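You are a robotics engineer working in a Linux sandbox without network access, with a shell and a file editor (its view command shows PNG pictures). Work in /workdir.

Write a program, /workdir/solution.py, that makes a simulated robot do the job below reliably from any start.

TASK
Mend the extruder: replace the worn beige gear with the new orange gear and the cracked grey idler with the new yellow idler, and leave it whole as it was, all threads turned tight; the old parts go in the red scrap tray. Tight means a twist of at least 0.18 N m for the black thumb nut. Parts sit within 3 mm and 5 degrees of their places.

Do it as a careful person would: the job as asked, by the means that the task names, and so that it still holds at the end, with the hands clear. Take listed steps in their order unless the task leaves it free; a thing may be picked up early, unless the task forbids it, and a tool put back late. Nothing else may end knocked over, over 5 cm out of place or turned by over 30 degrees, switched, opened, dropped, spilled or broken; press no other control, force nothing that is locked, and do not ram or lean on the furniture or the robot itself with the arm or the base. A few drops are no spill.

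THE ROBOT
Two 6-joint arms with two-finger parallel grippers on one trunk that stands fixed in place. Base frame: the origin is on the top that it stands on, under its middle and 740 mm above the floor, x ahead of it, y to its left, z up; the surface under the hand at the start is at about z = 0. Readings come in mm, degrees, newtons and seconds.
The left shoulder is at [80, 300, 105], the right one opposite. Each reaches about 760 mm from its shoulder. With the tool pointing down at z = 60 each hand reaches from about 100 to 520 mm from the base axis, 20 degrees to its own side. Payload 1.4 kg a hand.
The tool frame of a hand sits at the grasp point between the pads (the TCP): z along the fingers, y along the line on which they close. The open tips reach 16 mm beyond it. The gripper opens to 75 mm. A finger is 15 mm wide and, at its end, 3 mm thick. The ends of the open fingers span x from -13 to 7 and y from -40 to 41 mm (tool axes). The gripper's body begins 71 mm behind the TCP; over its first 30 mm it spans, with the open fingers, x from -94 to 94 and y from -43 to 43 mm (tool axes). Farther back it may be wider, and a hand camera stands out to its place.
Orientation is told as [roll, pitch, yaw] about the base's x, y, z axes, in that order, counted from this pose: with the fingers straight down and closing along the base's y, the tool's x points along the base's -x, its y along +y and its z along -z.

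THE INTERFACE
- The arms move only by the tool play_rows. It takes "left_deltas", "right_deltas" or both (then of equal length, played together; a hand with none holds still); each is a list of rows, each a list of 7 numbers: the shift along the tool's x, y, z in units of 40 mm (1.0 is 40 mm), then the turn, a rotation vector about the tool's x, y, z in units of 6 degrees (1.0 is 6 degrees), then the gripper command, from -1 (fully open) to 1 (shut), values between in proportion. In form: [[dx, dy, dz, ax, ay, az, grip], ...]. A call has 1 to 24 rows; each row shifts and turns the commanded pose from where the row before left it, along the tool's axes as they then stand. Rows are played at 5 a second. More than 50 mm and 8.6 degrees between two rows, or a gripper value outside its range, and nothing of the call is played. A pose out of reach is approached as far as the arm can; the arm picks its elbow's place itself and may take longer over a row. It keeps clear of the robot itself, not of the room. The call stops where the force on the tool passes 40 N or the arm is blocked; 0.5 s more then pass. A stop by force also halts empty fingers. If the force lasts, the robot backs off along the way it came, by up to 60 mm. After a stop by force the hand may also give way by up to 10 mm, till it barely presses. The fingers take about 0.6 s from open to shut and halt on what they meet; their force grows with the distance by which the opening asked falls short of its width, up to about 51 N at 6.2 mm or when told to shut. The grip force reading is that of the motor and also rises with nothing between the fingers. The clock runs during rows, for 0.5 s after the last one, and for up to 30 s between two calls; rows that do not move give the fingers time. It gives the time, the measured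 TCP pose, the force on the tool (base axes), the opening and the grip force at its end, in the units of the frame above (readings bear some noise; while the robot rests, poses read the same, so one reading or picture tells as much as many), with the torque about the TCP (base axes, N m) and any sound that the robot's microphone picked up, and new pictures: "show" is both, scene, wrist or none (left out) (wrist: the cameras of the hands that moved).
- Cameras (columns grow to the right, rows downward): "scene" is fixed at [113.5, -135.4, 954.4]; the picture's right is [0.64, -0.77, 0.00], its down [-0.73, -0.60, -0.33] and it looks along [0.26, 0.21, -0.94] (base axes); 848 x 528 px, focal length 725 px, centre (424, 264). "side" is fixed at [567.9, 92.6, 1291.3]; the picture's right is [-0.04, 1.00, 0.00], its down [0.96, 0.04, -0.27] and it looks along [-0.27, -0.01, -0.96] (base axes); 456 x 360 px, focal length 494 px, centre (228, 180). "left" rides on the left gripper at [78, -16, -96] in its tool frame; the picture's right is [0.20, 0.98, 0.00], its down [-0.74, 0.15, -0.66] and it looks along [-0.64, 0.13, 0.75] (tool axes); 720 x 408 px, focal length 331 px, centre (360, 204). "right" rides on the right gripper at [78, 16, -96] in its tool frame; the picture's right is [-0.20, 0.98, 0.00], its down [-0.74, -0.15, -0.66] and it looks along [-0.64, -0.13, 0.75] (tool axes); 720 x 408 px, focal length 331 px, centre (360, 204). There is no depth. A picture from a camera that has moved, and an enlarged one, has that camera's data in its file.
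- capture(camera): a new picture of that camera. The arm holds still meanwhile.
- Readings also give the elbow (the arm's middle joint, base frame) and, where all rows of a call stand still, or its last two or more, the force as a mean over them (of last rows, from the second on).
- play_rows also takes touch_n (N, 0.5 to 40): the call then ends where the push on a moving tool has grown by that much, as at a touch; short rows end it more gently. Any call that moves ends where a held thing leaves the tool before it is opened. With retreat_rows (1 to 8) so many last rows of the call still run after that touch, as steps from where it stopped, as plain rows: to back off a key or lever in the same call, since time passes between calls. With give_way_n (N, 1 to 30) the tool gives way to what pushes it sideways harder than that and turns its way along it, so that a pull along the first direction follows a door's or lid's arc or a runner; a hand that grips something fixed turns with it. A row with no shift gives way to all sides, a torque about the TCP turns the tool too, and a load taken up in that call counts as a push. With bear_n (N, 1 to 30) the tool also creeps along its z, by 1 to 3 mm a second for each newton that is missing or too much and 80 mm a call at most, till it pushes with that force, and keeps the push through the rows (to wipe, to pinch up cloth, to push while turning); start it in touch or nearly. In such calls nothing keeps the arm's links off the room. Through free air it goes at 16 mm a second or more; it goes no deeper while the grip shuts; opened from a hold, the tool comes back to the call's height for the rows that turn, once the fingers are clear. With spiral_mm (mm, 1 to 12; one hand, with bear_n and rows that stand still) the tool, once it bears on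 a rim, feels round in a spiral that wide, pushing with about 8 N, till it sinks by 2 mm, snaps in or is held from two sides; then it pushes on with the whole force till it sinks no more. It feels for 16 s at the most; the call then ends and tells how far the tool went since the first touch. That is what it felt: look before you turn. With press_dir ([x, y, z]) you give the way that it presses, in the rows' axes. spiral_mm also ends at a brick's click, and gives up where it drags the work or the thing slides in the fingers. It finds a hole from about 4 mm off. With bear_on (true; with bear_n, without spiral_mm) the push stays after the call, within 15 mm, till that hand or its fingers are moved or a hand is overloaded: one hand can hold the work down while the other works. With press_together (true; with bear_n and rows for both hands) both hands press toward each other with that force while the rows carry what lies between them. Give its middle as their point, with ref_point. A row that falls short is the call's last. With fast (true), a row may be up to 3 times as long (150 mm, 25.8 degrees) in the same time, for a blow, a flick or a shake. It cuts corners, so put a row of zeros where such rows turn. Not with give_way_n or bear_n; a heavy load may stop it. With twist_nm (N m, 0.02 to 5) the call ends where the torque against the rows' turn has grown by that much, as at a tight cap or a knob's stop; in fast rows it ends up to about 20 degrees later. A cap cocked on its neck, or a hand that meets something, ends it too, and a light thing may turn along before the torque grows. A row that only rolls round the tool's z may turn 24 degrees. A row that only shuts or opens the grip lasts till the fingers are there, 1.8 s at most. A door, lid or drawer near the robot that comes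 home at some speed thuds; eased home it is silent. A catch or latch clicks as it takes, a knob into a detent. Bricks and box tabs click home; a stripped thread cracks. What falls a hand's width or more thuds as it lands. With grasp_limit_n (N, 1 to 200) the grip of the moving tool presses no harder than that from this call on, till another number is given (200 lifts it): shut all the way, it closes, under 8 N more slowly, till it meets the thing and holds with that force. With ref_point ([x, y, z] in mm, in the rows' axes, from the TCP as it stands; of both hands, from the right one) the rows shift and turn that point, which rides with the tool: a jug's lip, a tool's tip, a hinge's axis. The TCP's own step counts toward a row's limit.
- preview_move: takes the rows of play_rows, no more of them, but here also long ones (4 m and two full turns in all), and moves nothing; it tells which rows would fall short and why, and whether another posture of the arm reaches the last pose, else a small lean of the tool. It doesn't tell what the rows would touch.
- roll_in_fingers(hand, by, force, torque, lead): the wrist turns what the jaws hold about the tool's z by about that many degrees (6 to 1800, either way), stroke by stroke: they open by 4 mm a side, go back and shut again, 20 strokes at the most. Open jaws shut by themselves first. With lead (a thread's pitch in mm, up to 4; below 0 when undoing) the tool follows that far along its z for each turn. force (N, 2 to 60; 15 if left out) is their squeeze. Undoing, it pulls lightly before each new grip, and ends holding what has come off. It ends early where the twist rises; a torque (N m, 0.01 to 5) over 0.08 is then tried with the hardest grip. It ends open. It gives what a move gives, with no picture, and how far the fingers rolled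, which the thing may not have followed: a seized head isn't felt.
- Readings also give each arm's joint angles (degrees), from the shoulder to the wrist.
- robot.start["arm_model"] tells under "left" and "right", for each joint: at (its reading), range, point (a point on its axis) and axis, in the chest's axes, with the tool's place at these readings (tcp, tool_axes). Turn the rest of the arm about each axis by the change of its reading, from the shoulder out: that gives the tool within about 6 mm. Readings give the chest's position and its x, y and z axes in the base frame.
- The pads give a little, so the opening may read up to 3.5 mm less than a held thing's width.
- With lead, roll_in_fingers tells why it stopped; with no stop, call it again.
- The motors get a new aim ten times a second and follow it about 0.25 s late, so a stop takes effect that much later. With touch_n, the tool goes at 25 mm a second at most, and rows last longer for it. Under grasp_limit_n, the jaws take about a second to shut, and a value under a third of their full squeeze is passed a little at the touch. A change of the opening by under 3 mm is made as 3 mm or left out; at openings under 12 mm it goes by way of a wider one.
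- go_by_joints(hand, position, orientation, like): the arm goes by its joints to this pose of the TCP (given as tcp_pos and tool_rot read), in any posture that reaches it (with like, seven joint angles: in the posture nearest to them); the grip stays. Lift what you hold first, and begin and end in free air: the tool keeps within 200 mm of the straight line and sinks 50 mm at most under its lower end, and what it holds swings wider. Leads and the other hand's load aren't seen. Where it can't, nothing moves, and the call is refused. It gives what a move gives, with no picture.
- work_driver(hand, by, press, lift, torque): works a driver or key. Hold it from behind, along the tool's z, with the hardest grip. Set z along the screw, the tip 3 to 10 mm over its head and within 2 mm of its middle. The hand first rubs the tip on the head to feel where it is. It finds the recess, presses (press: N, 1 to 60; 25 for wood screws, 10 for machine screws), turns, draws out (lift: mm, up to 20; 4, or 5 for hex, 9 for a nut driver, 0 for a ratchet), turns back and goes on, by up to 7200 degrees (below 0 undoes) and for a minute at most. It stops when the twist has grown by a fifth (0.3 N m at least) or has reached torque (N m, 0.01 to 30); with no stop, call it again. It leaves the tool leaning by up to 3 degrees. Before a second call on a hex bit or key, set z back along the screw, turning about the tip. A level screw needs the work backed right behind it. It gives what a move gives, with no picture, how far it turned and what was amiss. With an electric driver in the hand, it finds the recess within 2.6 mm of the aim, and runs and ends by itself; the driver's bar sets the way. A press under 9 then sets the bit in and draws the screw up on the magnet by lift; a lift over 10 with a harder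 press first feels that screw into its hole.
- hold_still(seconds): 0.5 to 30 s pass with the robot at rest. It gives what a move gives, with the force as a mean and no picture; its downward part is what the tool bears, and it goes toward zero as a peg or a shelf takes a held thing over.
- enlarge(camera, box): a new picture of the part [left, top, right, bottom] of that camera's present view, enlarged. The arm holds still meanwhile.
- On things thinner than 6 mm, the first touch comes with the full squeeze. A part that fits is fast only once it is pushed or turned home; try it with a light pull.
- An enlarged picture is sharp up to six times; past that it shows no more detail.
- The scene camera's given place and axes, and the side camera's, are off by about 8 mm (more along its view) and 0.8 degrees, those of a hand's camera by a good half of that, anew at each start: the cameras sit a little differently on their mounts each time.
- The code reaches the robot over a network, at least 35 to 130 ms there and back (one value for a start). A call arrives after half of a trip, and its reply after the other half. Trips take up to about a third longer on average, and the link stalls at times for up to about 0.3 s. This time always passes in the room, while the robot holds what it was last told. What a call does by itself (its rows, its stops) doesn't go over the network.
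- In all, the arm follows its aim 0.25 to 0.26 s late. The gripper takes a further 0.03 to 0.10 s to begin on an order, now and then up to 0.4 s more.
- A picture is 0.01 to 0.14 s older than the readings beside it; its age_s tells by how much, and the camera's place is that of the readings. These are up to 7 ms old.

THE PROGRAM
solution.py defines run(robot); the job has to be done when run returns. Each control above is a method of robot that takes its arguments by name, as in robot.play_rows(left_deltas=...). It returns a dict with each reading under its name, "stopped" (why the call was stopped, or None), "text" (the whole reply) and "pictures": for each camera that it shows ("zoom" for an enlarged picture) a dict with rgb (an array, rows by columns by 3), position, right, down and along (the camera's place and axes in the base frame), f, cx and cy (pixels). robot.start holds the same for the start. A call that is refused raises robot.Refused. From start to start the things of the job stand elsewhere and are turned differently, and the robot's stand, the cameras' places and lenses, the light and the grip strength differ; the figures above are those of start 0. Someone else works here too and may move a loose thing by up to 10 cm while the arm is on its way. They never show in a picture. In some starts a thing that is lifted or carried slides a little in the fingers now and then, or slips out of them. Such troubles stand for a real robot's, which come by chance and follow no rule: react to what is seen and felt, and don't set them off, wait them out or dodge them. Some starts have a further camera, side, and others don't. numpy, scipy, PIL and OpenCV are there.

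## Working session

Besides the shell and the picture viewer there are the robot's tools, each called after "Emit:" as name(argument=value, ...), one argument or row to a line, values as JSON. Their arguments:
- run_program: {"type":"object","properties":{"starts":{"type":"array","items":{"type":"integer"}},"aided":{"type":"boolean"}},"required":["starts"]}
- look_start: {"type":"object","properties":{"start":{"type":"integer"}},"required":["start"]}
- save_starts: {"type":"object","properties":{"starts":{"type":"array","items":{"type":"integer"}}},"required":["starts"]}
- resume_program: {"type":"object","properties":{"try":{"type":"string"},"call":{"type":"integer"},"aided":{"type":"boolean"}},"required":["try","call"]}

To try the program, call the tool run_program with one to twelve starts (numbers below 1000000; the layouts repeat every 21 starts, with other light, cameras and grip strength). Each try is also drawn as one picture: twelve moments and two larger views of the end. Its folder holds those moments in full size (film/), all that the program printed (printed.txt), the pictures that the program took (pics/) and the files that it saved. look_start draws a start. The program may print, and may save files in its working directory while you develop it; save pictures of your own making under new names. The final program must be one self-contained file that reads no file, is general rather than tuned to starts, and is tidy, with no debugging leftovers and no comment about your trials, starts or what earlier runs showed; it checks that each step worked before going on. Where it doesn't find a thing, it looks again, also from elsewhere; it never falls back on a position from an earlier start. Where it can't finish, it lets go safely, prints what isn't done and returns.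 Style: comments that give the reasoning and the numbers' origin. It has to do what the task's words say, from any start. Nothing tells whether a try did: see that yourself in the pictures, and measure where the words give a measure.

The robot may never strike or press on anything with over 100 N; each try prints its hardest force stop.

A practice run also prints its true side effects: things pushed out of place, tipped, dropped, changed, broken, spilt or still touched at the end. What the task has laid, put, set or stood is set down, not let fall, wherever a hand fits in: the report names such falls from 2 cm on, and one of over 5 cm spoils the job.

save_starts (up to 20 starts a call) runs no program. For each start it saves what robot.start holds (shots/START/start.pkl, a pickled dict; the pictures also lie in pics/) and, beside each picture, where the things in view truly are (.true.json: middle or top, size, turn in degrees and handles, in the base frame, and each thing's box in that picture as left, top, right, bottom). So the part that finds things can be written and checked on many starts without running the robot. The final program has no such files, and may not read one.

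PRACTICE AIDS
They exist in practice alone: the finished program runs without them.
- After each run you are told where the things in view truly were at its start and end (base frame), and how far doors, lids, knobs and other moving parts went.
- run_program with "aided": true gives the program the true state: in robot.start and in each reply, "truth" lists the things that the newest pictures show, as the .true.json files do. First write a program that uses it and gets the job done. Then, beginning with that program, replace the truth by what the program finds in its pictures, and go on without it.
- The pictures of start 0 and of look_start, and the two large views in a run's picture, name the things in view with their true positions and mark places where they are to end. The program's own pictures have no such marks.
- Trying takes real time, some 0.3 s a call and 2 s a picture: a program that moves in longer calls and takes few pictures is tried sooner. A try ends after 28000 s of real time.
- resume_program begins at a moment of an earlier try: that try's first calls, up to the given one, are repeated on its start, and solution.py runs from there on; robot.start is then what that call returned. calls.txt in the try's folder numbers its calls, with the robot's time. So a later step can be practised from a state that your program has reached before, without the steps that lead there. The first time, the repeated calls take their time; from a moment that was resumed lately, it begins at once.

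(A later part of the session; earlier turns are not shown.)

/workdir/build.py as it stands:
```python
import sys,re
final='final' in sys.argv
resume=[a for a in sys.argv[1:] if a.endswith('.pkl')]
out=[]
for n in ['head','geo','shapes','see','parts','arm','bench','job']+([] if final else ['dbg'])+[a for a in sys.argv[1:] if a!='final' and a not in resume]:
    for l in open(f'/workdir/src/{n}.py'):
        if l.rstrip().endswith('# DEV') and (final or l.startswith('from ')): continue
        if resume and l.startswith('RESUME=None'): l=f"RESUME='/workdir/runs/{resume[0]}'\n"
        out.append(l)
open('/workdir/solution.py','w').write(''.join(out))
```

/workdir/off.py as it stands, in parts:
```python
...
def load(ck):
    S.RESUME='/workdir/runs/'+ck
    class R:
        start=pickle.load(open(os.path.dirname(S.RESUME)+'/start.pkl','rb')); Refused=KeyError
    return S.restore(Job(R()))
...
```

```bash
cd /workdir && ls runs/058_start84 | grep -v -E "^(look|fits|ck)" ; grep -nE "CHECKPOINT|TROUBLE|^grasp|^aside|down on|in hand|sight" runs/058_start84/log.txt | sed -n '1,62p' | cut -c1-170 | tail -32; cat src/arm.py
```

```text
calls.txt
film
film.png
log.txt
pics
printed.txt
solution.py
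start.pkl
460:  in hand new gear 0.69 [-1.06 -0.09 29.75] [ 0.45  0.61 -0.12]
461:CHECKPOINT call 305 t 503.90 stack [] held new gear real 515.13
468:  in hand new gear 0.68 [-1.09 -0.09 29.73] [ 0.46  0.45 -0.08]
476:  in hand new gear 0.67 [-1.11 -0.07 29.79] [ 0.44  0.52 -0.09]
508:CHECKPOINT call 327 t 535.60 stack ['new gear'] held None real 551.39
521:down on new idler 0.81 [378.57  64.7   -3.04] [-91.1    1.95]
522:grasp new idler 4.00 [17. -0. 19.] lean 0.00 tool 0.00
546:  in hand new idler 0.84 [17.61 -0.15 18.67] [ 0.34  1.1  89.99]
547:CHECKPOINT call 356 t 574.50 stack ['new gear'] held new idler real 581.25
554:  in hand new idler 0.85 [17.63 -0.17 18.72] [ 0.3   1.06 90.11]
578:CHECKPOINT call 371 t 596.60 stack ['new gear', 'new idler'] held None real 606.81
603:down on cover 0.51 [117.07  98.89  -1.49] [100.39   5.06]
608:down on, closer 0.86 [118.16  98.24  -4.76] 8.79
609:grasp cover 3.62 [ 0.    7.43 17.4 ] lean 7.50 tool 6.70
621:grasp cover 153.76 [  0.     4.78 -10.26] lean 165.00 tool 15.00
634:TROUBLE the cover is not where it was 
635:CHECKPOINT call 400 t 636.30 stack ['new gear', 'new idler'] held None real 635.33
662:down on cover 0.65 [114.3   99.46  -1.36] [100.02   3.19]
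667:down on, closer 0.81 [114.8   99.72   0.07] 1.99
668:grasp cover 4.02 [ 0.    7.36 17.94] lean 7.50 tool 7.50
683:grasp cover 153.76 [  0.     4.78 -10.26] lean 165.00 tool 15.00
696:TROUBLE the cover is not where it was 
697:CHECKPOINT call 434 t 686.00 stack ['new gear', 'new idler'] held None real 668.54
722:down on cover 0.64 [115.    99.92   0.76] [100.34   1.5 ]
727:down on, closer 0.82 [114.88 100.03   0.54] 1.78
728:grasp cover 4.02 [ 0.    7.36 17.94] lean 7.50 tool 7.50
743:grasp cover 158.35 [  0.  -12.   -9.2] lean 180.00 tool 0.00
766:  in hand cover 0.91 [11.32 -0.02 10.66] [-179.77   -0.16    1.73]
767:CHECKPOINT call 475 t 740.80 stack ['new gear', 'new idler'] held cover real 710.43
768:aside cover 96.30 [133.59   2.68   8.24] 40.25 tilt 179.56 tool 1.12 4182
781:CHECKPOINT call 486 t 759.10 stack ['new gear', 'new idler'] held None real 728.37
806:down on cover 0.43 [132.85   4.64   2.06] [40.    2.51]
from parts import *  # DEV


# ------------------------------------------------------------------------------------------------
# The left arm. All moves are planned in joint angles, where its friction and its errors live.
# ------------------------------------------------------------------------------------------------

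class Trouble(Exception):
    """A step didn't come out as it should; it may be tried again."""


class Slipped(Trouble):
    """The part has left the fingers."""


JOINTS = [0, 1, 3, 4, 5, 6]   # the third of the seven angles that are read is always zero
OPEN = 75.0
ROW_UNITS = np.array([40.0, 40, 40, 6, 6, 6])   # mm and degrees for a row's 1.0


def tool_reading(reply):
    R = Rotation.from_euler('xyz', reply['left_tool_rot'], degrees=True).as_matrix()
    return pose(reply['left_tcp_pos'], R @ DOWN)


def drawn_in(q, far=False):
    """The same bearing and turn of the wrist, with the hand high up and 265 mm (far in: 125) from the arm's foot."""
    return np.array([q[0], *((-30, 115) if far else (5, 85)), 85, 90, q[5]])


class Chain:
    """Kinematics by the joint axes that the robot tells."""

    def __init__(self, start):
        model, chest = start['arm_model']['left'], np.array(start['chest position'])
        self.at = np.array(model['at'])[JOINTS]
        self.low, self.high = np.array(model['range'])[JOINTS].T
        self.points, self.axes = np.array(model['point'])[JOINTS] + chest, unit(np.array(model['axis'])[JOINTS])
        self.tool = pose(model['tcp'] + chest, Rotation.from_matrix(np.array(model['tool_axes']).T).as_matrix())
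        self.base = self.points[0] * [1, 1, 0]

    def frames(self, q):
        T, points, axes = np.eye(4), [], []
        for p, a, angle in zip(self.points, self.axes, q - self.at):
            points.append(apply(T, p))
            axes.append(T[:3, :3] @ a)
            R = rotvec(a * angle)
            T = T @ pose(p - R @ p, R)
        return T @ self.tool, np.array(points), np.array(axes)

    def fk(self, q):
        return self.frames(q)[0]

    def bearing(self, points):
        return np.degrees(np.arctan2(*(points - self.base).T[1::-1]))

    def wrist(self, T, points):
        """About the last joint's angle, for a tool that is turned like T and stands at these points."""
        return wrapped(yaw_of(T @ pose(R=DOWN)) - self.bearing(points))

    def ik(self, T, q=None):
        if q is None:   # begin with the elbow up and the arm pointing at the place
            q = [-self.bearing(T[:3, 3]), 15, 80, 75, 90, self.wrist(T, T[:3, 3])]
        q = np.array(q, float)
        for _ in range(30):
            now, points, axes = self.frames(q)
            miss = np.r_[T[:3, 3] - now[:3, 3], turn_of(T @ inv(now))]
            if np.abs(miss).max() < 0.003:
                q[5] = wrapped(q[5])
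                return q
            J = np.vstack([np.radians(np.cross(axes, now[:3, 3] - points)).T, axes.T])
            step = np.linalg.solve(J.T @ J + 1e-4 * np.eye(6), J.T @ miss)
            q += step * min(1.0, 20 / np.abs(step).max())
        return None

    def leaning_ik(self, T, q=None):
        """High up or far out the tool can't point straight down; it then leans outward as much as it must.
        Near the arm's foot it swings about the wrist for that, which keeps the wrist off the first joint's axis."""
        out = (T[:3, 3] - self.base) * [1, 1, 0]
        axis, swing = np.cross(unit(out), Z), unit(out) * np.interp(np.linalg.norm(out), (140, 210), (3.3, 0))
        for lean in range(0, 60, 2):
            found = self.ik(pose(T[:3, 3] + swing * lean, rotvec(axis * lean) @ T[:3, :3]), q)
            if found is not None and found[3] < self.high[3] - 1 and found[2] > 20:
                return found
        raise Trouble('a place is out of reach')

    def margin(self, q):
        return -99.0 if q is None else min((q - self.low).min(), (self.high - q).min())


class Arm:
    # Each joint trails its aim by up to a degree. An approach that always turns the joints the same
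    # way (that of a descent) and ends slowly leaves the same lag each time, so it can be allowed for.
    BACK = np.array([1.5, 1.5, 2.5, -2.5, 1.5, 1.5])
    FRICTION = np.array([0.5, 0.5, 0.9, 0.6, 0.55, 0.55])
    RAMP = [1, 1, 0.8, 0.6, 0.4, 0.3, 0.2, 0.1, 0]
    TRAVEL_HEIGHT = 155.0   # a held part then passes 25 mm over the extruder's stud

    def __init__(self, robot):
        self.robot, self.chain = robot, Chain(robot.start)
        self.error = np.zeros(8)   # what the six joints truly differ from their readings, and two sags
        self.lag = np.sign(self.BACK) * self.FRICTION
        self.grip, self.holding = -1.0, False
        self.note(robot.start)
        self.take_aim(self.q)

    def take_aim(self, q):
        """aim: the joint angles last asked for. command: the pose that the robot has summed up from the rows."""
        self.aim, self.command = q.copy(), self.chain.fk(q)

    def note(self, reply):
        self.reply, self.opening = reply, reply['left_gripper_width']
        angles = np.array(reply['left_joint angles'])[JOINTS]
        finer = self.chain.ik(tool_reading(reply), angles)
        self.q = angles if finer is None else finer

    def deviation(self, q, error):
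        """Shoulder and elbow sag in proportion to how far out from them the wrist is."""
        points = self.chain.frames(q)[1]
        levers = np.linalg.norm((points[3] - points[1:3])[:, :2], axis=1) / 250 - 0.8
        return error[:6] + np.r_[0, error[6:8] * levers, 0, 0, 0]

    def tool_at(self, q, error=None):
        return self.chain.fk(q + self.deviation(q, self.error if error is None else error))

    @property
    def tool(self):
        return self.tool_at(self.q)

    def joints_for(self, T, near=None):
        q = self.chain.ik(T, near)
        return None if q is None else q - self.deviation(q, self.error)

    def reach(self, T):
        q = self.chain.leaning_ik(T)
        return q - self.deviation(q, self.error)

    def nearness_to_body(self, T):
        """Asks the robot about the swing (10 rows), the way down to a pose and the room round it.
        Gives a cost, or inf where the arm would meet the body."""
        trials = [(np.inf, shift) for shift in ((150 - T[2, 3]) * Z, -25 * T[:3, 2], -3 * Z)]
        trials += [(cost, gap * way - 3 * Z) for cost, gap in ((6, 8), (2, 22)) for way in (-X, Y, -Y)]
        try:
            ends = [self.reach(pose(shift) @ T) for _, shift in trials]
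        except Trouble:
            return np.inf
        aims = [*np.linspace(*self.ends_of_swing(ends[0]), 10), *ends]
        poses = [self.command] + [self.chain.fk(np.clip(q, self.chain.low + 2, self.chain.high - 2)) for q in aims]
        rows = [[*nudge_between(A, B) / ROW_UNITS, -1] for A, B in zip(poses, poses[1:])]
        text = self.robot.preview_move(left_deltas=rows)['text']
        if 'fall short' in text: say('  preview', T[:3, 3], ends[1], text[:200])  # DEV
        met = re.search(r'row (\d+): the arm would meet', text)
        return trials[max(int(met[1]) - 11, 0)][0] if met else 0

    def play(self, aims, rest=1):
        """Runs through the aims, in rows of up to 38 mm and 7.7 degrees (5 of any but the last joint), and rests."""
        rows = []
        for aim in aims:
            aim = np.clip(aim, self.chain.low + 1, self.chain.high - 1)
            path = [self.chain.fk(q) for q in np.linspace(self.aim, aim, 7)]
            sixths = np.array([nudge_between(A, B) for A, B in zip(path, path[1:])]).reshape(6, 2, 3)
            count = max(6 * (np.linalg.norm(sixths, axis=2) / [38, 7.7]).max(), np.abs(aim - self.aim)[:5].max() / 5)
            for q in np.linspace(self.aim, aim, int(count) + 2)[1:]:
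                # The robot drops a row's finest digits; what is rounded off here goes into the next row.
                step = np.round(nudge_between(self.command, self.chain.fk(q)) / ROW_UNITS * 500) / 500
                rows.append([*step, self.grip])
                self.aim, self.command = q, nudged(self.command, step * ROW_UNITS)
        self.send(rows + [[0] * 6 + [self.grip]] * rest)

    def roll(self, angle, pace=15.0, **options):
        """Turns about the tool's own axis, anticlockwise as seen from above, by `pace` degrees a row."""
        count = int(np.ceil(abs(angle) / pace))
        turn = round(-angle / count / 6, 3)
        for _ in range(count):
            self.command = self.command @ spin(6 * turn)
            self.aim = self.chain.ik(self.command, self.aim)
        return self.send([[0, 0, 0, 0, 0, turn, self.grip]] * count + [[0] * 6 + [self.grip]], **options)

    def send(self, rows, **options):
        for first in range(0, len(rows), 24):
            try:
                reply = self.robot.play_rows(left_deltas=rows[first:first + 24], **options)
            except self.robot.Refused as refusal:
                self.take_aim(self.q)
                self.renew_aim()
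                raise Trouble(f'a move was refused ({refusal})')
            self.note(reply)
            say('  play', len(rows), self.q - self.aim, reply['left_force'], reply['left_ft_torque'][2], self.opening, reply['stopped'], extra(reply))  # DEV
            why = reply['stopped'] or ('out of reach' if 'out of reach' in reply['text'] else '')
            if why:
                self.take_aim(self.q)   # the robot has set its aim to about where it is
            if self.holding and (self.opening < 6 or 'left the tool' in why):
                self.holding = False
                raise Slipped('it slipped out of the fingers')
            if why and not (options and 'torque' in why):
                raise Trouble(f'the arm was stopped ({why})')
            if why:
                return True
        return False

    def set_opening(self, opening):
        self.grip = float(np.clip(1 - 2 * opening / OPEN, -1, 1))
        self.play([], rest=2)

    def shift(self, shift, step=4.0):
        """Straight on from the present aim."""
        shares = np.linspace(0, 1, int(np.linalg.norm(shift) / step) + 2)[1:]
        self.play([self.chain.leaning_ik(pose(share * shift) @ self.command, self.aim) for share in shares])

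    def renew_aim(self):
        """The robot's sum of the rows drifts from this one's; a move to the aim as such sets both equal."""
        q = np.clip(self.aim, self.chain.low + 2, self.chain.high - 2)
        T = self.chain.fk(q)
        angles = Rotation.from_matrix(T[:3, :3] @ DOWN).as_euler('xyz', degrees=True)
        try:
            self.note(self.robot.go_by_joints(hand='left', position=T[:3, 3].tolist(), orientation=angles.tolist(),
                                              like=np.insert(q, 2, 0).tolist()))
        except self.robot.Refused as e:  # DEV
            say('  resync refused', e)  # DEV
            return  # DEV
        except self.robot.Refused:
            return   # too near something for such a move; the next one makes up for it
        say('  resync', self.q - q, self.reply['stopped'], extra(self.reply))  # DEV
        self.take_aim(q)

    def rise(self):
        """Straight up to the travelling height, or as far as the arm can keep to that line and on by the joints."""
        height, aims = self.TRAVEL_HEIGHT - self.tool[2, 3], []
        if height < 10:
            return
        try:
            for h in np.linspace(0, height, int(height / 15) + 2)[1:]:
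                aims.append(self.chain.leaning_ik(raised(self.command, h), self.aim))
        except Trouble:
            aims.append(drawn_in(self.aim))
        self.play(aims)
        self.renew_aim()

    def ends_of_swing(self, q):
        """An arm that is stretched out would sweep into the leaflets, so it is drawn in for a swing.
        With the first joint past 80 degrees, the hand has to come far in to clear the robot's mast."""
        by_mast = max(self.aim[0], q[0]) > 80
        return [drawn_in(a, by_mast) if by_mast or a[1] > 15 else a for a in (self.aim, q)]

    def swing(self, q):
        """To joint angles high over the table."""
        self.rise()
        self.play([*self.ends_of_swing(q), q] if abs(q[0] - self.aim[0]) > 12 else [q])

    def travel(self, T):
        """To the pose, from straight above."""
        height = max(self.TRAVEL_HEIGHT - T[2, 3], 0)
        self.swing(self.reach(raised(T, height)))
        steps = np.linspace(height, 0, int(height / 15) + 2)[1:]
        self.play([self.reach(raised(T, h)) + self.lag for h in steps if h > 18])

    def settle_within(self, T, slack, tries=5):
        """Joints stick and slip by chance, so the approach is made again till it comes out close enough."""
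        for _ in range(tries):
            self.settle(T)
            if self.is_at(T, slack):
                break

    def is_at(self, T, slack):
        miss = nudge_between(T, self.tool)
        say('  miss', miss)  # DEV
        return np.linalg.norm(miss[:2]) < slack and abs(miss[2]) < 4 and np.abs(miss[3:]).max() < 1.5 * slack

    def settle(self, T, onward=None):
        """The slow approach to a pose from 20 mm higher up. With onward, it runs on by that shift."""
        q = self.reach(T)
        if self.chain.margin(q) < -4:
            raise Trouble('a place is beyond the range of a joint')
        aims = [q + self.lag - share * self.BACK for share in self.RAMP]
        if onward is not None:
            shares = np.linspace(0, 1, int(np.linalg.norm(onward) / 2.5) + 2)[1:]
            aims += [self.reach(pose(share * onward) @ T) + self.lag for share in shares]
        self.play(aims)
        # Friction leaves the tool up to 10 mm off its aim, and laying a part down adds a few.
        if np.linalg.norm((self.chain.fk(self.q) - self.command)[:3, 3]) > 22:
            self.play([self.q])
            raise Trouble('the hand is held up by something')
        if onward is None and np.abs(q - self.q).max() < 2:
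            self.lag += 0.6 * (q - self.q)
```

```bash
cd /workdir && sed -n 959,1015p runs/058_start84/log.txt | cut -c1-170; tail -5 runs/058_start84/printed.txt; cat > src/exp.py <<'EOF'
_restore=restore
def restore(job):
    job=_restore(job); n=len(job.bench.stack); count=[0]
    _step=job.step
    def step():
        count[0]+=1
        if count[0]>1: raise SystemExit
        _step()
    job.step=step
    return job
EOF
python3 build.py 058_start84/ck582.pkl exp
```

```text
CHECKPOINT call 582 t 892.60 stack ['new gear', 'new idler'] held None real 846.98
  play 10 [-0.13 -0.26  0.94 -0.53 -0.57 -0.11] [2.1, 2.0, -3.7] -0.04 42.90 None 
  resync [-0.15 -0.23  0.99 -0.33 -0.57 -0.09] None 
  play 3 [ 0.4  -0.44  1.06 -0.61  0.93  0.73] [-2.5, 3.7, -4.8] 0.07 42.90 None 
  play 1 [ 0.38 -0.39  0.89 -0.32  0.52  0.53] [-3.1, 3.4, -4.4] 0.03 42.90 None 
  play 2 [ 0.54 -0.5   0.94 -0.42  0.65  0.68] [-0.3, -0.5, 0.6] 0.02 75.00 None 
  play 10 [-0.35 -0.73 -0.7   0.26 -0.51 -0.47] [1.9, 0.2, 2.0] -0.03 75.00 None 
LOOK 71 t 902.60 tcp [ 96.2   96.28 133.62]
  fit 71 cover q 0.89 n 236 match 0.98 area 7441 [ 1.18 -2.34  3.59  0.06  0.05 -0.01]
  fit 71 cover q 0.95 n 236 match 0.98 area 7490 [ 0.37 -2.71 -3.22  0.5  -0.67 -0.27]
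  fit 71 cover q 0.96 n 236 match 0.98 area 7506 [ -2.18  11.48 -24.5   29.77  -0.35  -0.32]
  fit 71 cover q 0.95 n 236 match 0.97 area 7519 [  7.82   3.4  -16.53   0.13 -30.18  -0.18]
  fit 71 cover q 0.97 n 236 match 0.98 area 7506 [ -8.81   2.82 -16.16   0.28  29.22  -0.39]
  fit 71 cover q 0.95 n 236 match 0.97 area 7552 [ -1.65  -3.25 -29.63 -29.45  -0.67  -0.11]
  fit 71 cover q 0.96 n 236 match 0.98 area 7513 [ -1.22  -2.7   -3.1    0.29  -0.5  -15.24]
  fit 71 cover q 0.59 n 231 match 0.94 area 7226 [ 25.83   4.77 -18.32   0.05 -44.38  -0.3 ]
  fit 71 cover q 0.96 n 236 match 0.98 area 7505 [  0.04  11.97 -24.09  29.49   3.68 -14.91]
  fit 71 cover q 0.96 n 236 match 0.97 area 7500 [ 1.54 -4.59 -3.06  0.45 -0.3  14.75]
  fit 71 cover q 0.95 n 236 match 0.97 area 7516 [  7.94   3.21 -16.36   3.9  -29.94 -14.84]
  fit 71 cover q 0.46 n 235 match 0.83 area 9002 [ -2.66 -21.28 -23.82 -11.67  -1.15  -0.82]
  fit 71 cover q 0.96 n 236 match 0.98 area 7522 [ -8.89   3.62 -16.02  -3.83  29.09 -14.95]
  fit 71 cover q 0.96 n 236 match 0.98 area 7513 [ -2.41  -4.57 -28.78 -29.38   3.29  14.53]
  fit 71 cover q 0.96 n 236 match 0.98 area 7506 [ -8.85   1.79 -15.99   4.14  29.13  14.3 ]
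  fit 71 cover q 0.95 n 236 match 0.98 area 7498 [ -2.29  10.4  -24.67  29.01  -4.07  14.49]
  fit 71 cover q 0.95 n 236 match 0.97 area 7525 [  8.49   0.84 -16.14  -3.65 -30.02  14.5 ]
down on cover 0.67 [102.76  94.92   1.13] [-120.3     0.86]
LOOK 72 t 902.60 tcp [ 96.2   96.28 133.62]
  fit 72 cover q 0.90 n 472 match 0.98 area 7491 [-0.13  0.09  0.01 -0.22 -0.04 -0.02]
  fit 72 cover q 0.89 n 472 match 0.98 area 7547 [-0.03 -0.31 -0.96  0.21  0.39 -0.38]
  fit 72 cover q 0.90 n 472 match 0.98 area 7491 [-0.02  0.31 -0.93  0.17 -0.42 -0.38]
down on, closer 0.90 [102.88  94.99   1.12] 0.85
grasp cover 7.00 [ -0.  -12.   17.5] lean 0.00 tool 0.00
  play 3 [-0.4  -0.61  1.19 -0.9  -0.45 -0.53] [0.3, 5.1, -3.2] -0.05 75.00 None 
  resync [-0.36 -0.47  0.83 -0.4  -0.43 -0.49] None 
  play 2 [-0.3   0.88  0.68 -0.42 -0.06 -0.24] [2.1, -0.2, -2.9] -0.03 75.00 None 
  play 7 [-0.06 -0.32 -0.96  0.73 -0.39 -0.24] [-0.1, 0.5, 1.7] -0.01 75.00 None 
  play 2 [-0.13 -0.34 -0.78  0.3  -0.41 -0.31] [1.6, -0.2, 2.1] -0.06 44.10 None 
  play 10 [-0.07 -0.58 -0.85  0.67 -0.33 -0.05] [0.5, -0.2, 2.2] -0.02 44.10 None 
  miss [ 0.73 -0.27 -0.07 -0.41  0.18 -0.16]
LOOK 73 t 913.40 tcp [ 91.76 101.18  43.69]
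  fit 73 cover q 0.79 n 456 match 0.97 area 16331 [ 0.78  0.36  1.68  0.15 -0.62  0.03]
  fit 73 cover q 0.81 n 453 match 0.96 area 16497 [-0.06 -0.21 -0.66  0.5   0.06 -0.35]
  fit 73 cover q 0.80 n 456 match 0.97 area 16327 [-0.07  0.2  -0.64  0.51 -0.06 -0.32]
  play 20 [-0.25 -0.79 -0.85  0.94 -0.6  -0.38] [1.7, 1.0, 4.6] -0.09 44.10 None 
  grasp miss 0.93 [ 0.94  0.57 -0.93 -0.01  0.3   0.09]
  play 2 [-0.17 -0.79 -0.85  0.46 -0.84 -0.2 ] [1.2, 0.1, 5.9] -0.04 27.30 None 
  width 27.30
  play 8 [-0.26  0.78  0.95 -0.52 -0.55 -0.33] [1.1, 0.5, -3.2] -0.03 27.30 None 
  play 10 [-0.17  0.14  1.43 -0.72 -0.5  -0.33] [1.3, 1.3, -3.0] -0.05 27.30 None 
  resync [-0.21  0.22  1.07 -0.5  -0.57 -0.37] None 
LOOK 74 t 925.50 tcp [ 90.28 106.04 156.18]
  fit 74 cover q 0.86 n 211 match 0.88 area 18458 [ 0.01  0.6  -0.42 -0.35 -0.72  0.47]
  fit 74 cover q 0.88 n 209 match 0.88 area 18489 [-0.02 -0.03 -0.07  0.09 -0.31 -0.03]
  fit 74 cover q 0.85 n 209 match 0.88 area 18461 [-0.03  0.03 -0.11  0.06 -0.13 -0.  ]
  in hand cover 0.86 [-12.57   0.02  17.99] [  0.55  -1.12 179.53]
CHECKPOINT call 608 t 925.50 stack ['new gear', 'new idler'] held cover real 875.09
aside cover 8.27 [176.7  140.15   3.51] 120.31 tilt 5.00 tool 4.70 4256
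Trouble: the fingers did not close on the cover
Trouble: the arm was stopped (out of reach)
Trouble: the fingers did not close on the cover
Trouble: the fingers did not close on the cover
Not done: the cover is not fitted; the thumb nut is not fitted; the thumb nut is not tight
```

Emit:
resume_program(
  try="058_start84",
  call=582,
  aided=true,
)

```text
start 84: the program ran to its end; ended at 926 s after 26 calls; force stops 0; side effects: ext cover is still touched; picture: runs/059_start84/film.png
truly, at the start (base frame, mm): orange gear middle [329.0, 250.0, 24.0], turned 66.0 degrees; yellow idler middle [376.0, 65.0, 6.0], turned 178.0 degrees; extruder cover middle [280.0, 70.0, 84.0], turned -90.0 degrees; black thumb nut middle [280.0, 80.0, 94.0], turned -90.0 degrees; worn beige gear middle [280.0, 80.0, 67.0], turned -90.0 degrees; cracked grey idler middle [280.0, 105.0, 73.0], turned -90.0 degrees; red scrap tray top [295.0, -78.0, 4.0], turned -90.0 degrees; stepper driver middle [340.0, -228.0, 18.0], turned -90.0 degrees; fan bridge middle [425.0, -380.0, 23.0], turned -90.0 degrees; bridge rest middle [425.0, -380.0, 6.0], turned -90.0 degrees; stepper driver middle [290.0, -228.0, 18.0], turned -90.0 degrees; spares board middle [291.0, 244.0, 11.0], turned -95.0 degrees; stepper driver middle [340.0, -176.0, 18.0], turned -90.0 degrees; driver holder middle [290.0, -202.0, 6.0], turned -90.0 degrees; stepper driver middle [290.0, -176.0, 18.0], turned -90.0 degrees; controller leaflet middle [579.0, -380.0, 133.0], turned -90.0 degrees
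truly, at the end (base frame, mm): orange gear middle [280.0, 80.0, 67.0], turned 27.0 degrees; yellow idler middle [280.0, 105.0, 73.0], turned -90.0 degrees; extruder cover middle [94.0, 104.0, 139.0], turned 150.0 degrees; black thumb nut middle [172.0, 43.0, 7.0], turned -157.0 degrees; worn beige gear middle [257.0, -84.0, 16.0], turned -85.0 degrees; cracked grey idler middle [319.0, -69.0, 10.0], turned -90.0 degrees; red scrap tray top [295.0, -78.0, 4.0], turned -90.0 degrees; stepper driver middle [340.0, -228.0, 18.0], turned -90.0 degrees; fan bridge middle [425.0, -380.0, 23.0], turned -90.0 degrees; bridge rest middle [425.0, -380.0, 6.0], turned -90.0 degrees; stepper driver middle [290.0, -228.0, 18.0], turned -90.0 degrees; stepper driver middle [340.0, -176.0, 18.0], turned -90.0 degrees; driver holder middle [290.0, -202.0, 6.0], turned -90.0 degrees; stepper driver middle [290.0, -176.0, 18.0], turned -90.0 degrees; controller leaflet middle [579.0, -380.0, 133.0], turned -90.0 degrees; steel thumb nut middle [235.0, -228.0, 13.0], turned -90.0 degrees
truly, parts that move: motor pinion turns from 0 (shut) to 360 (open) degrees: 0 at the start, 0 to 0 on the way, 0 at the end
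```

```bash
cd /workdir && grep -n truth runs/059_start84/log.txt | sort -k2 -u | head; ls runs/059_start84/pics | head -30; python3 - <<'EOF'
import pickle,cv2,numpy as np
ims=[]
for run,n in (('058_start84',72),('058_start84',73),('058_start84',74)):
    d=pickle.load(open(f'runs/{run}/look{n:03d}.pkl','rb'))
    ims.append(cv2.resize(d['views'][-1][0][...,::-1],(720,408)))
import glob
print(sorted(glob.glob('runs/058_start84/look0[0-3]*'))[-1])
for n in range(10,30):
    d=pickle.load(open(f'runs/058_start84/look{n:03d}.pkl','rb'))
    if d['held']=='cover': print(n); break
ims.append(cv2.resize(d['views'][-1][0][...,::-1],(720,408)))
cv2.imwrite('v/m1.png',np.vstack([np.hstack(ims[:2]),np.hstack(ims[2:])]))
EOF
```

```text
70:  truth extruder cover [93.0, 105.0, 137.0] 150.00 178
72:  truth extruder cover [94.0, 104.0, 139.0] 150.00 178
68:  truth extruder cover [94.0, 109.0, 17.0] 150.00 178
65:  truth extruder cover [96.0, 101.0, 4.0] 150.00 180
1:  truth extruder cover [97.0, 102.0, 4.0] 150.00 180
645_left.json
645_left.png
646_left.json
646_left.png
647_zoom.json
647_zoom.png
655_left.json
655_left.png
656_zoom.json
656_zoom.png
662_left.json
662_left.png
663_zoom.json
663_zoom.png
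runs/058_start84/look039.pkl
20
```

View /workdir/v/m1.png

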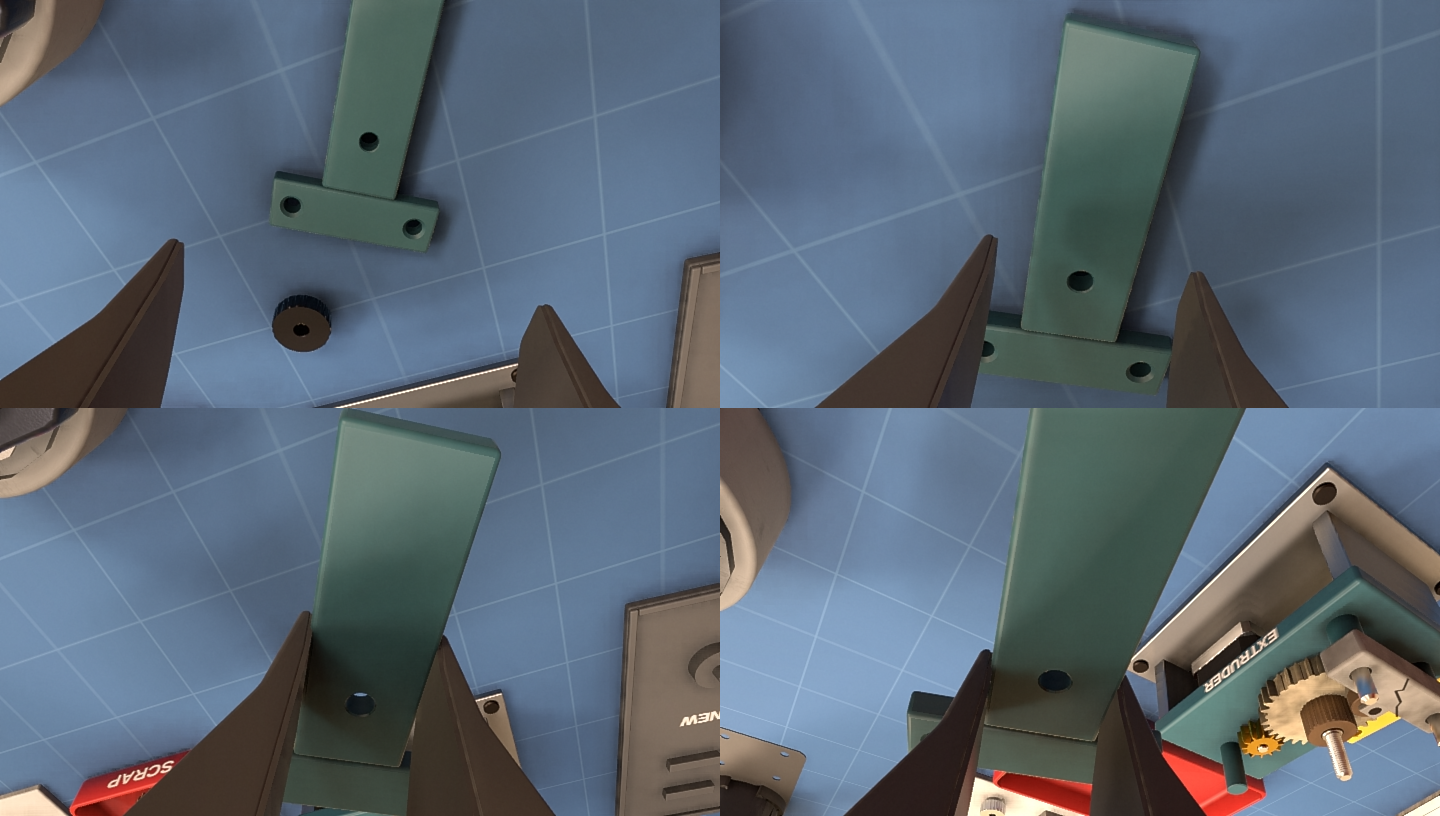

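```bash
cd /workdir && cat src/see.py && grep -n "def hole" -A14 src/shapes.py && grep -n "class Shape" -A40 src/shapes.py
```

```text
from shapes import *  # DEV


# ------------------------------------------------------------------------------------------------
# Seeing: colours in a picture, and fitting a shape's edges to it
# ------------------------------------------------------------------------------------------------

MAT_COLOUR = np.array([0.74, 1.0, 1.32])   # the blue mat under neutral light; it sets the white balance


def hue_saturation(rgb):
    hsv = cv2.cvtColor(np.ascontiguousarray(rgb, np.float32), cv2.COLOR_RGB2HSV)
    return hsv[..., 0], hsv[..., 1], hsv[..., 2]


def closed(mask, size):
    return cv2.morphologyEx(mask.astype(np.uint8), cv2.MORPH_CLOSE, np.ones((size, size))) > 0


def opened(mask, size):
    return ~closed(~mask, size)


def colours_of(rgb, white):
    """A colour class for each pixel of a picture that is scaled so that the mat's green is 1.
    The bounds lie between the hues of the things' own colours; the first rule that holds counts."""
    h, s, v = hue_saturation(rgb)
    r, g, b = rgb.transpose(2, 0, 1)
    rules = [(ORANGE, (h > 11) & (h < 34) & (r > 1.45 * g) & (s > 0.52) & (v > 0.45)),
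             (YELLOW, (h > 33) & (h < 75) & (g > 1.9 * b) & (v > 0.45)),
             (RED, ((h <= 11) | (h > 340)) & (s > 0.35) & (v > 0.55)),
             (MAT, (h > 201) & (h < 228) & (s > np.where(v > 0.7, 0.28, 0.36)) & (v > 0.4)),
             (TEAL, (h > 145) & (h < 200) & (s > 0.13) & (v > 0.3)),
             (BLACK, v < 0.6),
             (WOOD, (h > 25) & (h < 60) & (s > 0.38)),
             (BEIGE, (h > 20) & (h < 65) & (s > 0.17)),
             (WHITE, v > white)]
    return np.select([mask for _, mask in rules], [c for c, _ in rules], GREY).astype(np.uint8)


def shows_as(classes, colour):
    """Plain colours fall in several classes, with the light and with what their gloss mirrors."""
    plain = {BLACK: (BLACK, GREY), GREY: (BLACK, GREY, BEIGE, WOOD, WHITE), BEIGE: (GREY, BEIGE, WOOD, WHITE)}
    return np.isin(classes, plain.get(colour, colour))


class View:
    """A picture of the hand's camera. `mat` is the mat's colour as last seen, in case none shows."""

    def __init__(self, picture, mat):
        self.rgb = np.asarray(picture['rgb']).astype(np.float32)
        self.f, self.centre = float(picture['f']), np.array([picture['cx'], picture['cy']]) - 0.5
        self.size = np.array(self.rgb.shape[1::-1])
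        smooth = cv2.GaussianBlur(self.rgb, (0, 0), 0.8)
        h, s, v = hue_saturation(smooth)
        blue = (h > 198) & (h < 235) & (s > 0.33) & (v > 50)
        self.mat = np.median(smooth[blue], axis=0) if blue.mean() > 0.06 else mat
        self.colours = colours_of(smooth * MAT_COLOUR / self.mat, min(1.5, 235 / self.mat[1]))

    def project(self, p):
        return self.centre + self.f * p[..., :2] / np.maximum(p[..., 2:], 1.0)

    def rays(self, uv):
        uv = np.asarray(uv, float)
        return np.concatenate([(uv - self.centre) / self.f, np.ones(uv.shape[:-1] + (1,))], axis=-1)

    def holds(self, uv, margin=0):
        return ((uv >= margin) & (uv <= self.size - 1 - margin)).all(axis=-1)

    def colour_at(self, uv):
        u, v = np.moveaxis(np.clip(np.round(uv), 0, self.size - 1).astype(int), -1, 0)
        return self.colours[v, u]


def first_hit(scene, rays, grow=0.0):
    """Depth and colour of what each ray meets first in the scene: [(shape, pose in the camera)]."""
    depth, colour = np.full(len(rays), np.inf), np.full(len(rays), -1)
    for shape, T in scene:
        d = shape.depths(T, rays, grow)
        nearer = d.min(1) < depth
        depth[nearer], colour[nearer] = d.min(1)[nearer], shape.colour[d.argmin(1)][nearer]
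    return depth, colour


def visible_edges(view, shape, T, others):
    """The shape's edge samples that the view shows, with their pixels, normals and backgrounds."""
    p, out, rim, owner = shape.outline(inv(T)[:3, 3])
    seen = apply(T, p)
    keep = view.holds(view.project(seen), 4) & (seen[:, 2] > 20)
    p, out, rim, owner, seen = (a[keep] for a in (p, out, rim, owner, seen))
    own = shape.depths(T, seen / seen[:, 2:], -0.3)
    own[np.arange(len(p)), owner] = np.inf
    # Other things count as 1 mm larger, so that their edges are not taken for this one's.
    keep = np.minimum(own.min(1), first_hit(others, seen / seen[:, 2:], 1.0)[0] + 3) > seen[:, 2] - 0.5
    p, out, rim, owner, seen = (a[keep] for a in (p, out, rim, owner, seen))
    uv = view.project(seen)
    normal = unit(view.project(seen + 0.1 * out @ T[:3, :3].T) - uv)
    behind = first_hit([(shape, T)] + list(others), view.rays(uv + 3 * normal))[1]
    return p, uv, normal, rim, owner, behind


def edge_candidates(view, uv, normal, colour, contrasts, reach):
    """The four likeliest edges along each normal: their offsets in pixels and scores up to 1."""
    s = np.arange(-reach - 3, reach + 4)
    across = uv[:, None] + s[:, None] * normal[:, None]
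    along = normal[:, None, ::-1] * [-1, 1]
    profile = sum(cv2.remap(view.rgb, (across + k * along).astype(np.float32), None, cv2.INTER_LINEAR,
                            borderMode=cv2.BORDER_REPLICATE) for k in (-2, -1, 0, 1, 2)) / 5
    slope = np.linalg.norm(profile[:, 3:-1] - profile[:, 1:-3], axis=2)
    before, here, after = slope[:, :-2], slope[:, 1:-1], slope[:, 2:]
    offset = s[3:-3] + np.clip(0.5 * (before - after) / np.minimum(before - 2 * here + after, -1e-6), -0.5, 0.5)
    # Strength by ratios, so that exposure doesn't matter; a change of tint counts more than one of shade.
    log = np.log(profile + 10)
    change = log[:, 5:-1] - log[:, 1:-5]
    shade = change.mean(2)
    strength = np.sqrt(0.5 * shade ** 2 + 3 * ((change - shade[..., None]) ** 2).sum(2))
    score = np.clip((strength - 0.03) / 0.17, 0, 1) * ((here >= before) & (here > after))
    # A coloured solid must show its colour inside the edge, and lose it outside if the background differs.
    shown, colour_2d = view.colour_at(across), colour[:, None]
    own = (shown == colour_2d) * 0.5
    akin = own + ((shown == ORANGE) & (colour_2d == YELLOW)) * 0.5   # the idler's side mirrors the gear
    inside, outside = akin[:, :-6] + akin[:, 1:-5], own[:, 5:-1] + own[:, 6:]
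    vivid = np.isin(colour, (TEAL, ORANGE, YELLOW, RED))
    score[vivid] *= 0.1 + 0.9 * inside[vivid]
    score[vivid & contrasts] *= 1 - 0.9 * outside[vivid & contrasts]
    dark = (colour == BLACK) & contrasts
    score[dark] *= np.where(shade[dark] > 0, 1, 0.2)
    best = np.argsort(-score * np.exp(-0.5 * (offset / reach) ** 2), axis=1)[:, :4]
    return np.take_along_axis(offset, best, 1), np.take_along_axis(score, best, 1)


class Fit:
    """The pose of a shape that best explains the edges in some views from one place of the camera.

    sights: [(view, shape, other things that may hide it)]; guess: its pose in the camera's axes;
    spread: the guess's standard deviations along and about the shape's axes, turning about pivot.
    Gives pose, quality (the share of its outline that the views bear out), the weighted number of
    outline samples in view, and information (the inverse covariance, by the views alone).
    Shadows and gloss cost a true fit up to 0.4 of its outline, and clutter lends a false one up to
    a third; the bounds that are set on quality lie between the two.
    """

    def __init__(self, sights, guess, spread, pivot=None):
        self.guess, self.spread = guess, np.array(spread, float)
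        self.pivot = sights[0][1].middle if pivot is None else pivot
        self.pose, self.quality, self.samples, self.information = guess, 0.0, 0.0, np.zeros((6, 6))
        view, shape, _ = sights[0]
        doubt = self.spread[:2].max() + np.radians(self.spread[3:].max()) * 15
        reach = int(np.clip(2.5 * doubt * view.f / max(apply(guess, shape.middle)[2], 50), 6, 45))
        if self.improve(sights[:1], reach, 32):
            for reach, tries in ((8, 8), (4, 1), (3, 1)):
                self.improve(sights, reach, tries)

    def measure(self, view, shape, others, reach):
        p, uv, normal, rim, owner, behind = visible_edges(view, shape, self.pose, others)
        if not len(p):
            return np.zeros((0, 6)), np.zeros((0, 4)), np.zeros((0, 4)), np.zeros(0)
        colour = shape.colour[owner]
        contrasts = rim & (behind != colour)
        offset, score = edge_candidates(view, uv, normal, colour, contrasts, reach)
        seen = apply(self.pose, p)
        pull = np.c_[normal, -(normal * seen[:, :2]).sum(1) / seen[:, 2]] * view.f / seen[:, 2:]
        pull = pull @ self.pose[:3, :3]
        weight = shape.weight[owner] * np.where(contrasts, 1, np.where(rim, 0.5, 0.25))
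        return np.c_[pull, np.radians(np.cross(p - self.pivot, pull))], offset, score, weight

    def improve(self, sights, reach, tries):
        """Anneals several starting poses toward the edges within reach, and keeps the best."""
        J, offset, score, weight = (np.concatenate(a) for a in zip(*(self.measure(*s, reach) for s in sights)))
        if len(J) < 12:
            return False
        prior, home = np.diag(self.spread ** -2), nudge_between(self.pose, self.guess, self.pivot)
        scatter = np.linalg.inv(prior + J.T @ J / len(J) * (4 / reach) ** 2)
        x = np.random.default_rng(0).multivariate_normal(np.zeros(6), 2 * scatter, tries)
        x[0] = 0
        squares = (J[:, :, None] * J[:, None]).reshape(-1, 36)
        for sigma in np.geomspace(reach / 3, max(0.8, reach / 16), 8):
            near = score * np.exp(-0.5 * ((offset - (x @ J.T)[..., None]) / sigma) ** 2)
            total = near.sum(2)
            # Neighbouring samples share their errors, so each counts as twice as noisy as it looks.
            w = weight * total / (total + 0.15) / (2 * sigma) ** 2
            information = (w @ squares).reshape(-1, 6, 6)
            pulled = (w * (near * offset).sum(2) / (total + 1e-9)) @ J + prior @ home
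            x = np.linalg.solve(information + prior, pulled[..., None])[..., 0]
        merit = 0.3 * np.log1p(total / 0.3) @ weight - 0.5 * (((x - home) / self.spread) ** 2).sum(1)
        best = merit.argmax()
        close = np.abs(offset - (J @ x[best])[:, None]) < 1.5
        self.pose, self.samples = nudged(self.pose, x[best], self.pivot), weight.sum()
        self.quality = (score * close).max(1) @ weight / self.samples
        self.information = information[best]
        return True


def colour_match(view, shape, T, colour, others):
    """Share of the shape's visible area of this colour that has it in the view, and that area in px."""
    uv = view.project(apply(T, shape.points))
    low, high = np.maximum(uv.min(0), 0), np.minimum(uv.max(0), view.size - 1)
    if (high - low).min() < 4:
        return 0.0, 0.0
    grid = np.stack(np.meshgrid(*np.linspace(low, high, 28).T), -1).reshape(-1, 2)
    depth, expected = first_hit([(shape, T)], view.rays(grid), -0.5)
    grid = grid[(expected == colour) & (depth < first_hit(others, view.rays(grid), 0.5)[0])]
    if len(grid) < 8:
        return 0.0, 0.0
    return shows_as(view.colour_at(grid), colour).mean(), len(grid) * np.prod(high - low) / 27 ** 2


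class Patches:
    """Where a view shows a colour that the known things in it don't account for."""

    def __init__(self, view, colour, known):
        self.view, self.colour = view, colour
        coarse = np.dstack(np.meshgrid(*[np.arange(2, size, 4) for size in view.size]))
        depth, theirs = first_hit(known, view.rays(coarse.reshape(-1, 2)), 2.5)
        self.depth, self.unclear = (
            cv2.resize(np.float32(a).reshape(coarse.shape[:2]), tuple(view.size), interpolation=cv2.INTER_NEAREST)
            for a in (depth, shows_as(theirs, colour) | (theirs == METAL) | (depth < 140) & (theirs == BLACK)))
        self.mask = shows_as(view.colours, colour) & (self.unclear == 0)

    def blobs(self):
        mask = opened(self.mask, 3)
        count, labels = cv2.connectedComponents(cv2.dilate(mask.astype(np.uint8), np.ones((7, 7))))
        blobs = [np.argwhere((labels == k) & mask)[:, ::-1] for k in range(1, count)]
        return [blob for blob in blobs if len(blob) > 60]

    def overlap(self, shape, T, corners):
        """How well a pose (in the camera) covers what lies within the corners, and its offset from that in px."""
        view = self.view
        uv = np.r_[np.clip(view.project(apply(T, shape.points[::3])), 0, view.size - 1), corners]
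        grid = np.stack(np.meshgrid(*np.linspace(uv.min(0), uv.max(0), 24).T), -1).reshape(-1, 2)
        (u, v), (depth, colour) = grid.T.astype(int), first_hit([(shape, T)], view.rays(grid))
        tells = (self.unclear[v, u] == 0) & ((depth < self.depth[v, u] + 8) | np.isinf(depth)) & (colour != METAL)
        expected, found = tells & (colour == self.colour), tells & self.mask[v, u]
        if not expected.any() or not found.any():
            return 0.0, np.zeros(2)
        return (expected & found).sum() / (expected | found).sum(), grid[found].mean(0) - grid[expected].mean(0)
66:def hole(x, y, z, top, bottom, weight=1.0):
67-    """A hole's rims, by their radii, on a part that is z high. Its planes enclose nothing, so it hides nothing."""
68-    rims = np.concatenate([ring(x, y, r, at, 16, face) for r, at, face in ((top, z, 1), (bottom, 0, -1)) if r])
69-    rims[:, 3] = 0.02 * rims[:, 3] - rims[:, 2]
70-    return Solid(METAL, [Z, -Z], [-9, -9], [rims], weight=weight)
71-
72-
73-class Shape:
74-    """Solids gathered into arrays. Each piece is (solids, where their origin lies)."""
75-
76-    def __init__(self, *pieces):
77-        placed = [(s, np.array(at, float)) for solids, at in pieces for s in solids]
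78-        self.colour, self.bevel, self.weight = (
79-            np.array([getattr(s, name) for s, _ in placed]) for name in ('colour', 'bevel', 'weight'))
80-        self.normals = np.concatenate([s.normals for s, _ in placed])
73:class Shape:
74-    """Solids gathered into arrays. Each piece is (solids, where their origin lies)."""
75-
76-    def __init__(self, *pieces):
77-        placed = [(s, np.array(at, float)) for solids, at in pieces for s in solids]
78-        self.colour, self.bevel, self.weight = (
79-            np.array([getattr(s, name) for s, _ in placed]) for name in ('colour', 'bevel', 'weight'))
80-        self.normals = np.concatenate([s.normals for s, _ in placed])
81-        self.offsets = np.concatenate([s.offsets + s.normals @ at for s, at in placed])
82-        self.starts = np.cumsum([0] + [len(s.offsets) for s, _ in placed[:-1]])
83-        self.edges = np.concatenate([s.edges + np.outer([1, 0, 0, 0], at) for s, at in placed])
84-        self.owner = np.concatenate([np.full(len(s.edges), k) for k, (s, _) in enumerate(placed)])
85-        self.barrels = [(k, s.barrel + np.r_[at[:2], 0, at[2], at[2]])
86-                        for k, (s, at) in enumerate(placed) if s.barrel]
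87-        self.points = self.edges[:, 0]
88-        self.middle = (self.points.min(0) + self.points.max(0)) / 2
89-
90-    def depths(self, T, rays, grow=0.0):
91-        """For each ray from the camera and each solid, the depth at which it enters (or inf)."""
92-        rate = (rays @ T[:3, :3] @ self.normals.T + 1e-9).astype(np.float32)
93-        t = (self.offsets + grow - self.normals @ inv(T)[:3, 3]).astype(np.float32) / rate
94-        enter = np.maximum.reduceat(np.where(rate < 0, t, 0), self.starts, axis=1)
95-        leave = np.minimum.reduceat(np.where(rate > 0, t, np.inf), self.starts, axis=1)
96-        return np.where(enter < leave, enter, np.inf)
97-
98-    def distance(self, points):
99-        """How far points lie outside the shape, at the least; negative inside."""
100-        beyond = points @ self.normals.T - self.offsets
101-        return np.maximum.reduceat(beyond, self.starts, axis=1).min(axis=1)
102-
103-    def outline(self, eye):
104-        """The edges that face the eye: points, outward directions, is it a silhouette, solid."""
105-        p, along, a, b = self.edges.transpose(1, 0, 2)
106-        bevel = self.bevel[self.owner, None]
107-        p = p - bevel * (a + b)
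108-        ray = unit(p - eye)
109-        sees_a, sees_b = (ray * a).sum(1) < 0, (ray * b).sum(1) < 0
110-        out = unit(np.cross(along, ray))
111-        out *= np.where((out * (a + b)).sum(1) < 0, -1, 1)[:, None]
112-        rim = sees_a != sees_b
113-        p = p + bevel * np.where(rim[:, None], out, unit(a + b))
```

```bash
cd /workdir && ls runs | tr '\n' ' ' | sed 's/_start/:/g' | cut -c1-3000; echo; du -sh runs; cat t27.py 2>/dev/null | head -30; ls t*.py
```

```text
024:2 024:3 024:4 024:5 024:6 024:7 025:5 026:5 027:10 027:11 027:12 027:13 027:14 027:15 027:16 027:17 027:18 027:19 027:8 027:9 028:10 028:14 028:16 028:18 029:2 029:3 029:4 029:5 030:5 031:5 032:5 033:10 033:18 034:12 034:13 034:6 034:7 034:8 034:9 035:20 035:29 035:33 035:34 035:37 035:39 036:21 036:22 036:23 036:24 036:25 036:26 036:27 036:28 036:30 036:31 036:32 036:35 037:26 038:6 039:8 040:8 041:40 041:41 041:42 041:43 041:44 041:45 041:46 041:47 041:48 041:49 041:50 041:51 042:43 042:45 042:48 042:50 042:52 042:53 042:54 042:55 042:56 042:57 042:58 042:59 043:60 043:61 043:62 043:63 043:64 043:65 043:66 043:67 043:68 043:69 043:70 043:71 044:1072 044:140081 044:17078 044:2073 044:28079 044:3074 044:39080 044:4075 044:5076 044:551082 044:6077 044:962083 045:100 045:101 045:102 045:103 045:104 045:105 045:106 045:108 046:102 047:102 048:102 049:102 050:104 051:104 052:105 053:72 053:73 053:74 053:75 053:76 053:77 053:78 053:79 053:80 053:81 053:82 053:83 054:72 055:72 056:72 057:72 058:72 058:84 058:85 058:86 058:87 058:88 058:89 058:90 058:91 058:92 058:93 058:94 059:84 

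18G	runs
from ov import *
name=sys.argv[1]
for run in sys.argv[2:]:
    for f in sorted(glob.glob(f'/workdir/runs/{run}/fits*.pkl')):
        n=int(f[-7:-4]); fits=pickle.load(open(f,'rb'))
        if name not in fits or fits[name][0]<.5 or not os.path.exists(f.replace('fits','look')): continue
        b,l=load(run,n)
        p={p.name:p for p in b.parts}[name]
        if len(l.views)<2 or p in b.stack: continue
        T=l.cam@fits[name][1]; sp=[3,3,4,4,4,.01 if p.is_round else 3]
        A=b.fit(l,p,T,sp); B=b.fit(l,p,A.pose@p.turned_over,sp); A=max(A,b.fit(l,p,B.pose@p.turned_over,sp),key=lambda f:f.quality)
        if tilt_of(A.pose)>tilt_of(B.pose): A,B=B,A
        W=(A.samples+B.samples)/2
        print(run,n,'held' if b.held is p else 'loose',f'was {tilt_of(T):.0f} | q {A.quality:.2f} {B.quality:.2f} len {A.samples:.0f} {B.samples:.0f} | dq {B.quality-A.quality:+.2f} extra {(B.quality*B.samples-A.quality*A.samples)/(B.samples-A.samples+1e-9):+.2f} ev {((B.quality-.5)*B.samples-(A.quality-.5)*A.samples)/W:+.3f}',flush=True)
t1.py
t10.py
t11.py
t12.py
t13.py
t14.py
t15.py
t16.py
t17.py
t18.py
t19.py
t2.py
t20.py
t21.py
t22.py
t23.py
t24.py
t25.py
t26.py
t27.py
t28.py
t29.py
t3.py
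t30.py
t4.py
t5.py
t6.py
t7.py
t8.py
t9.py
```

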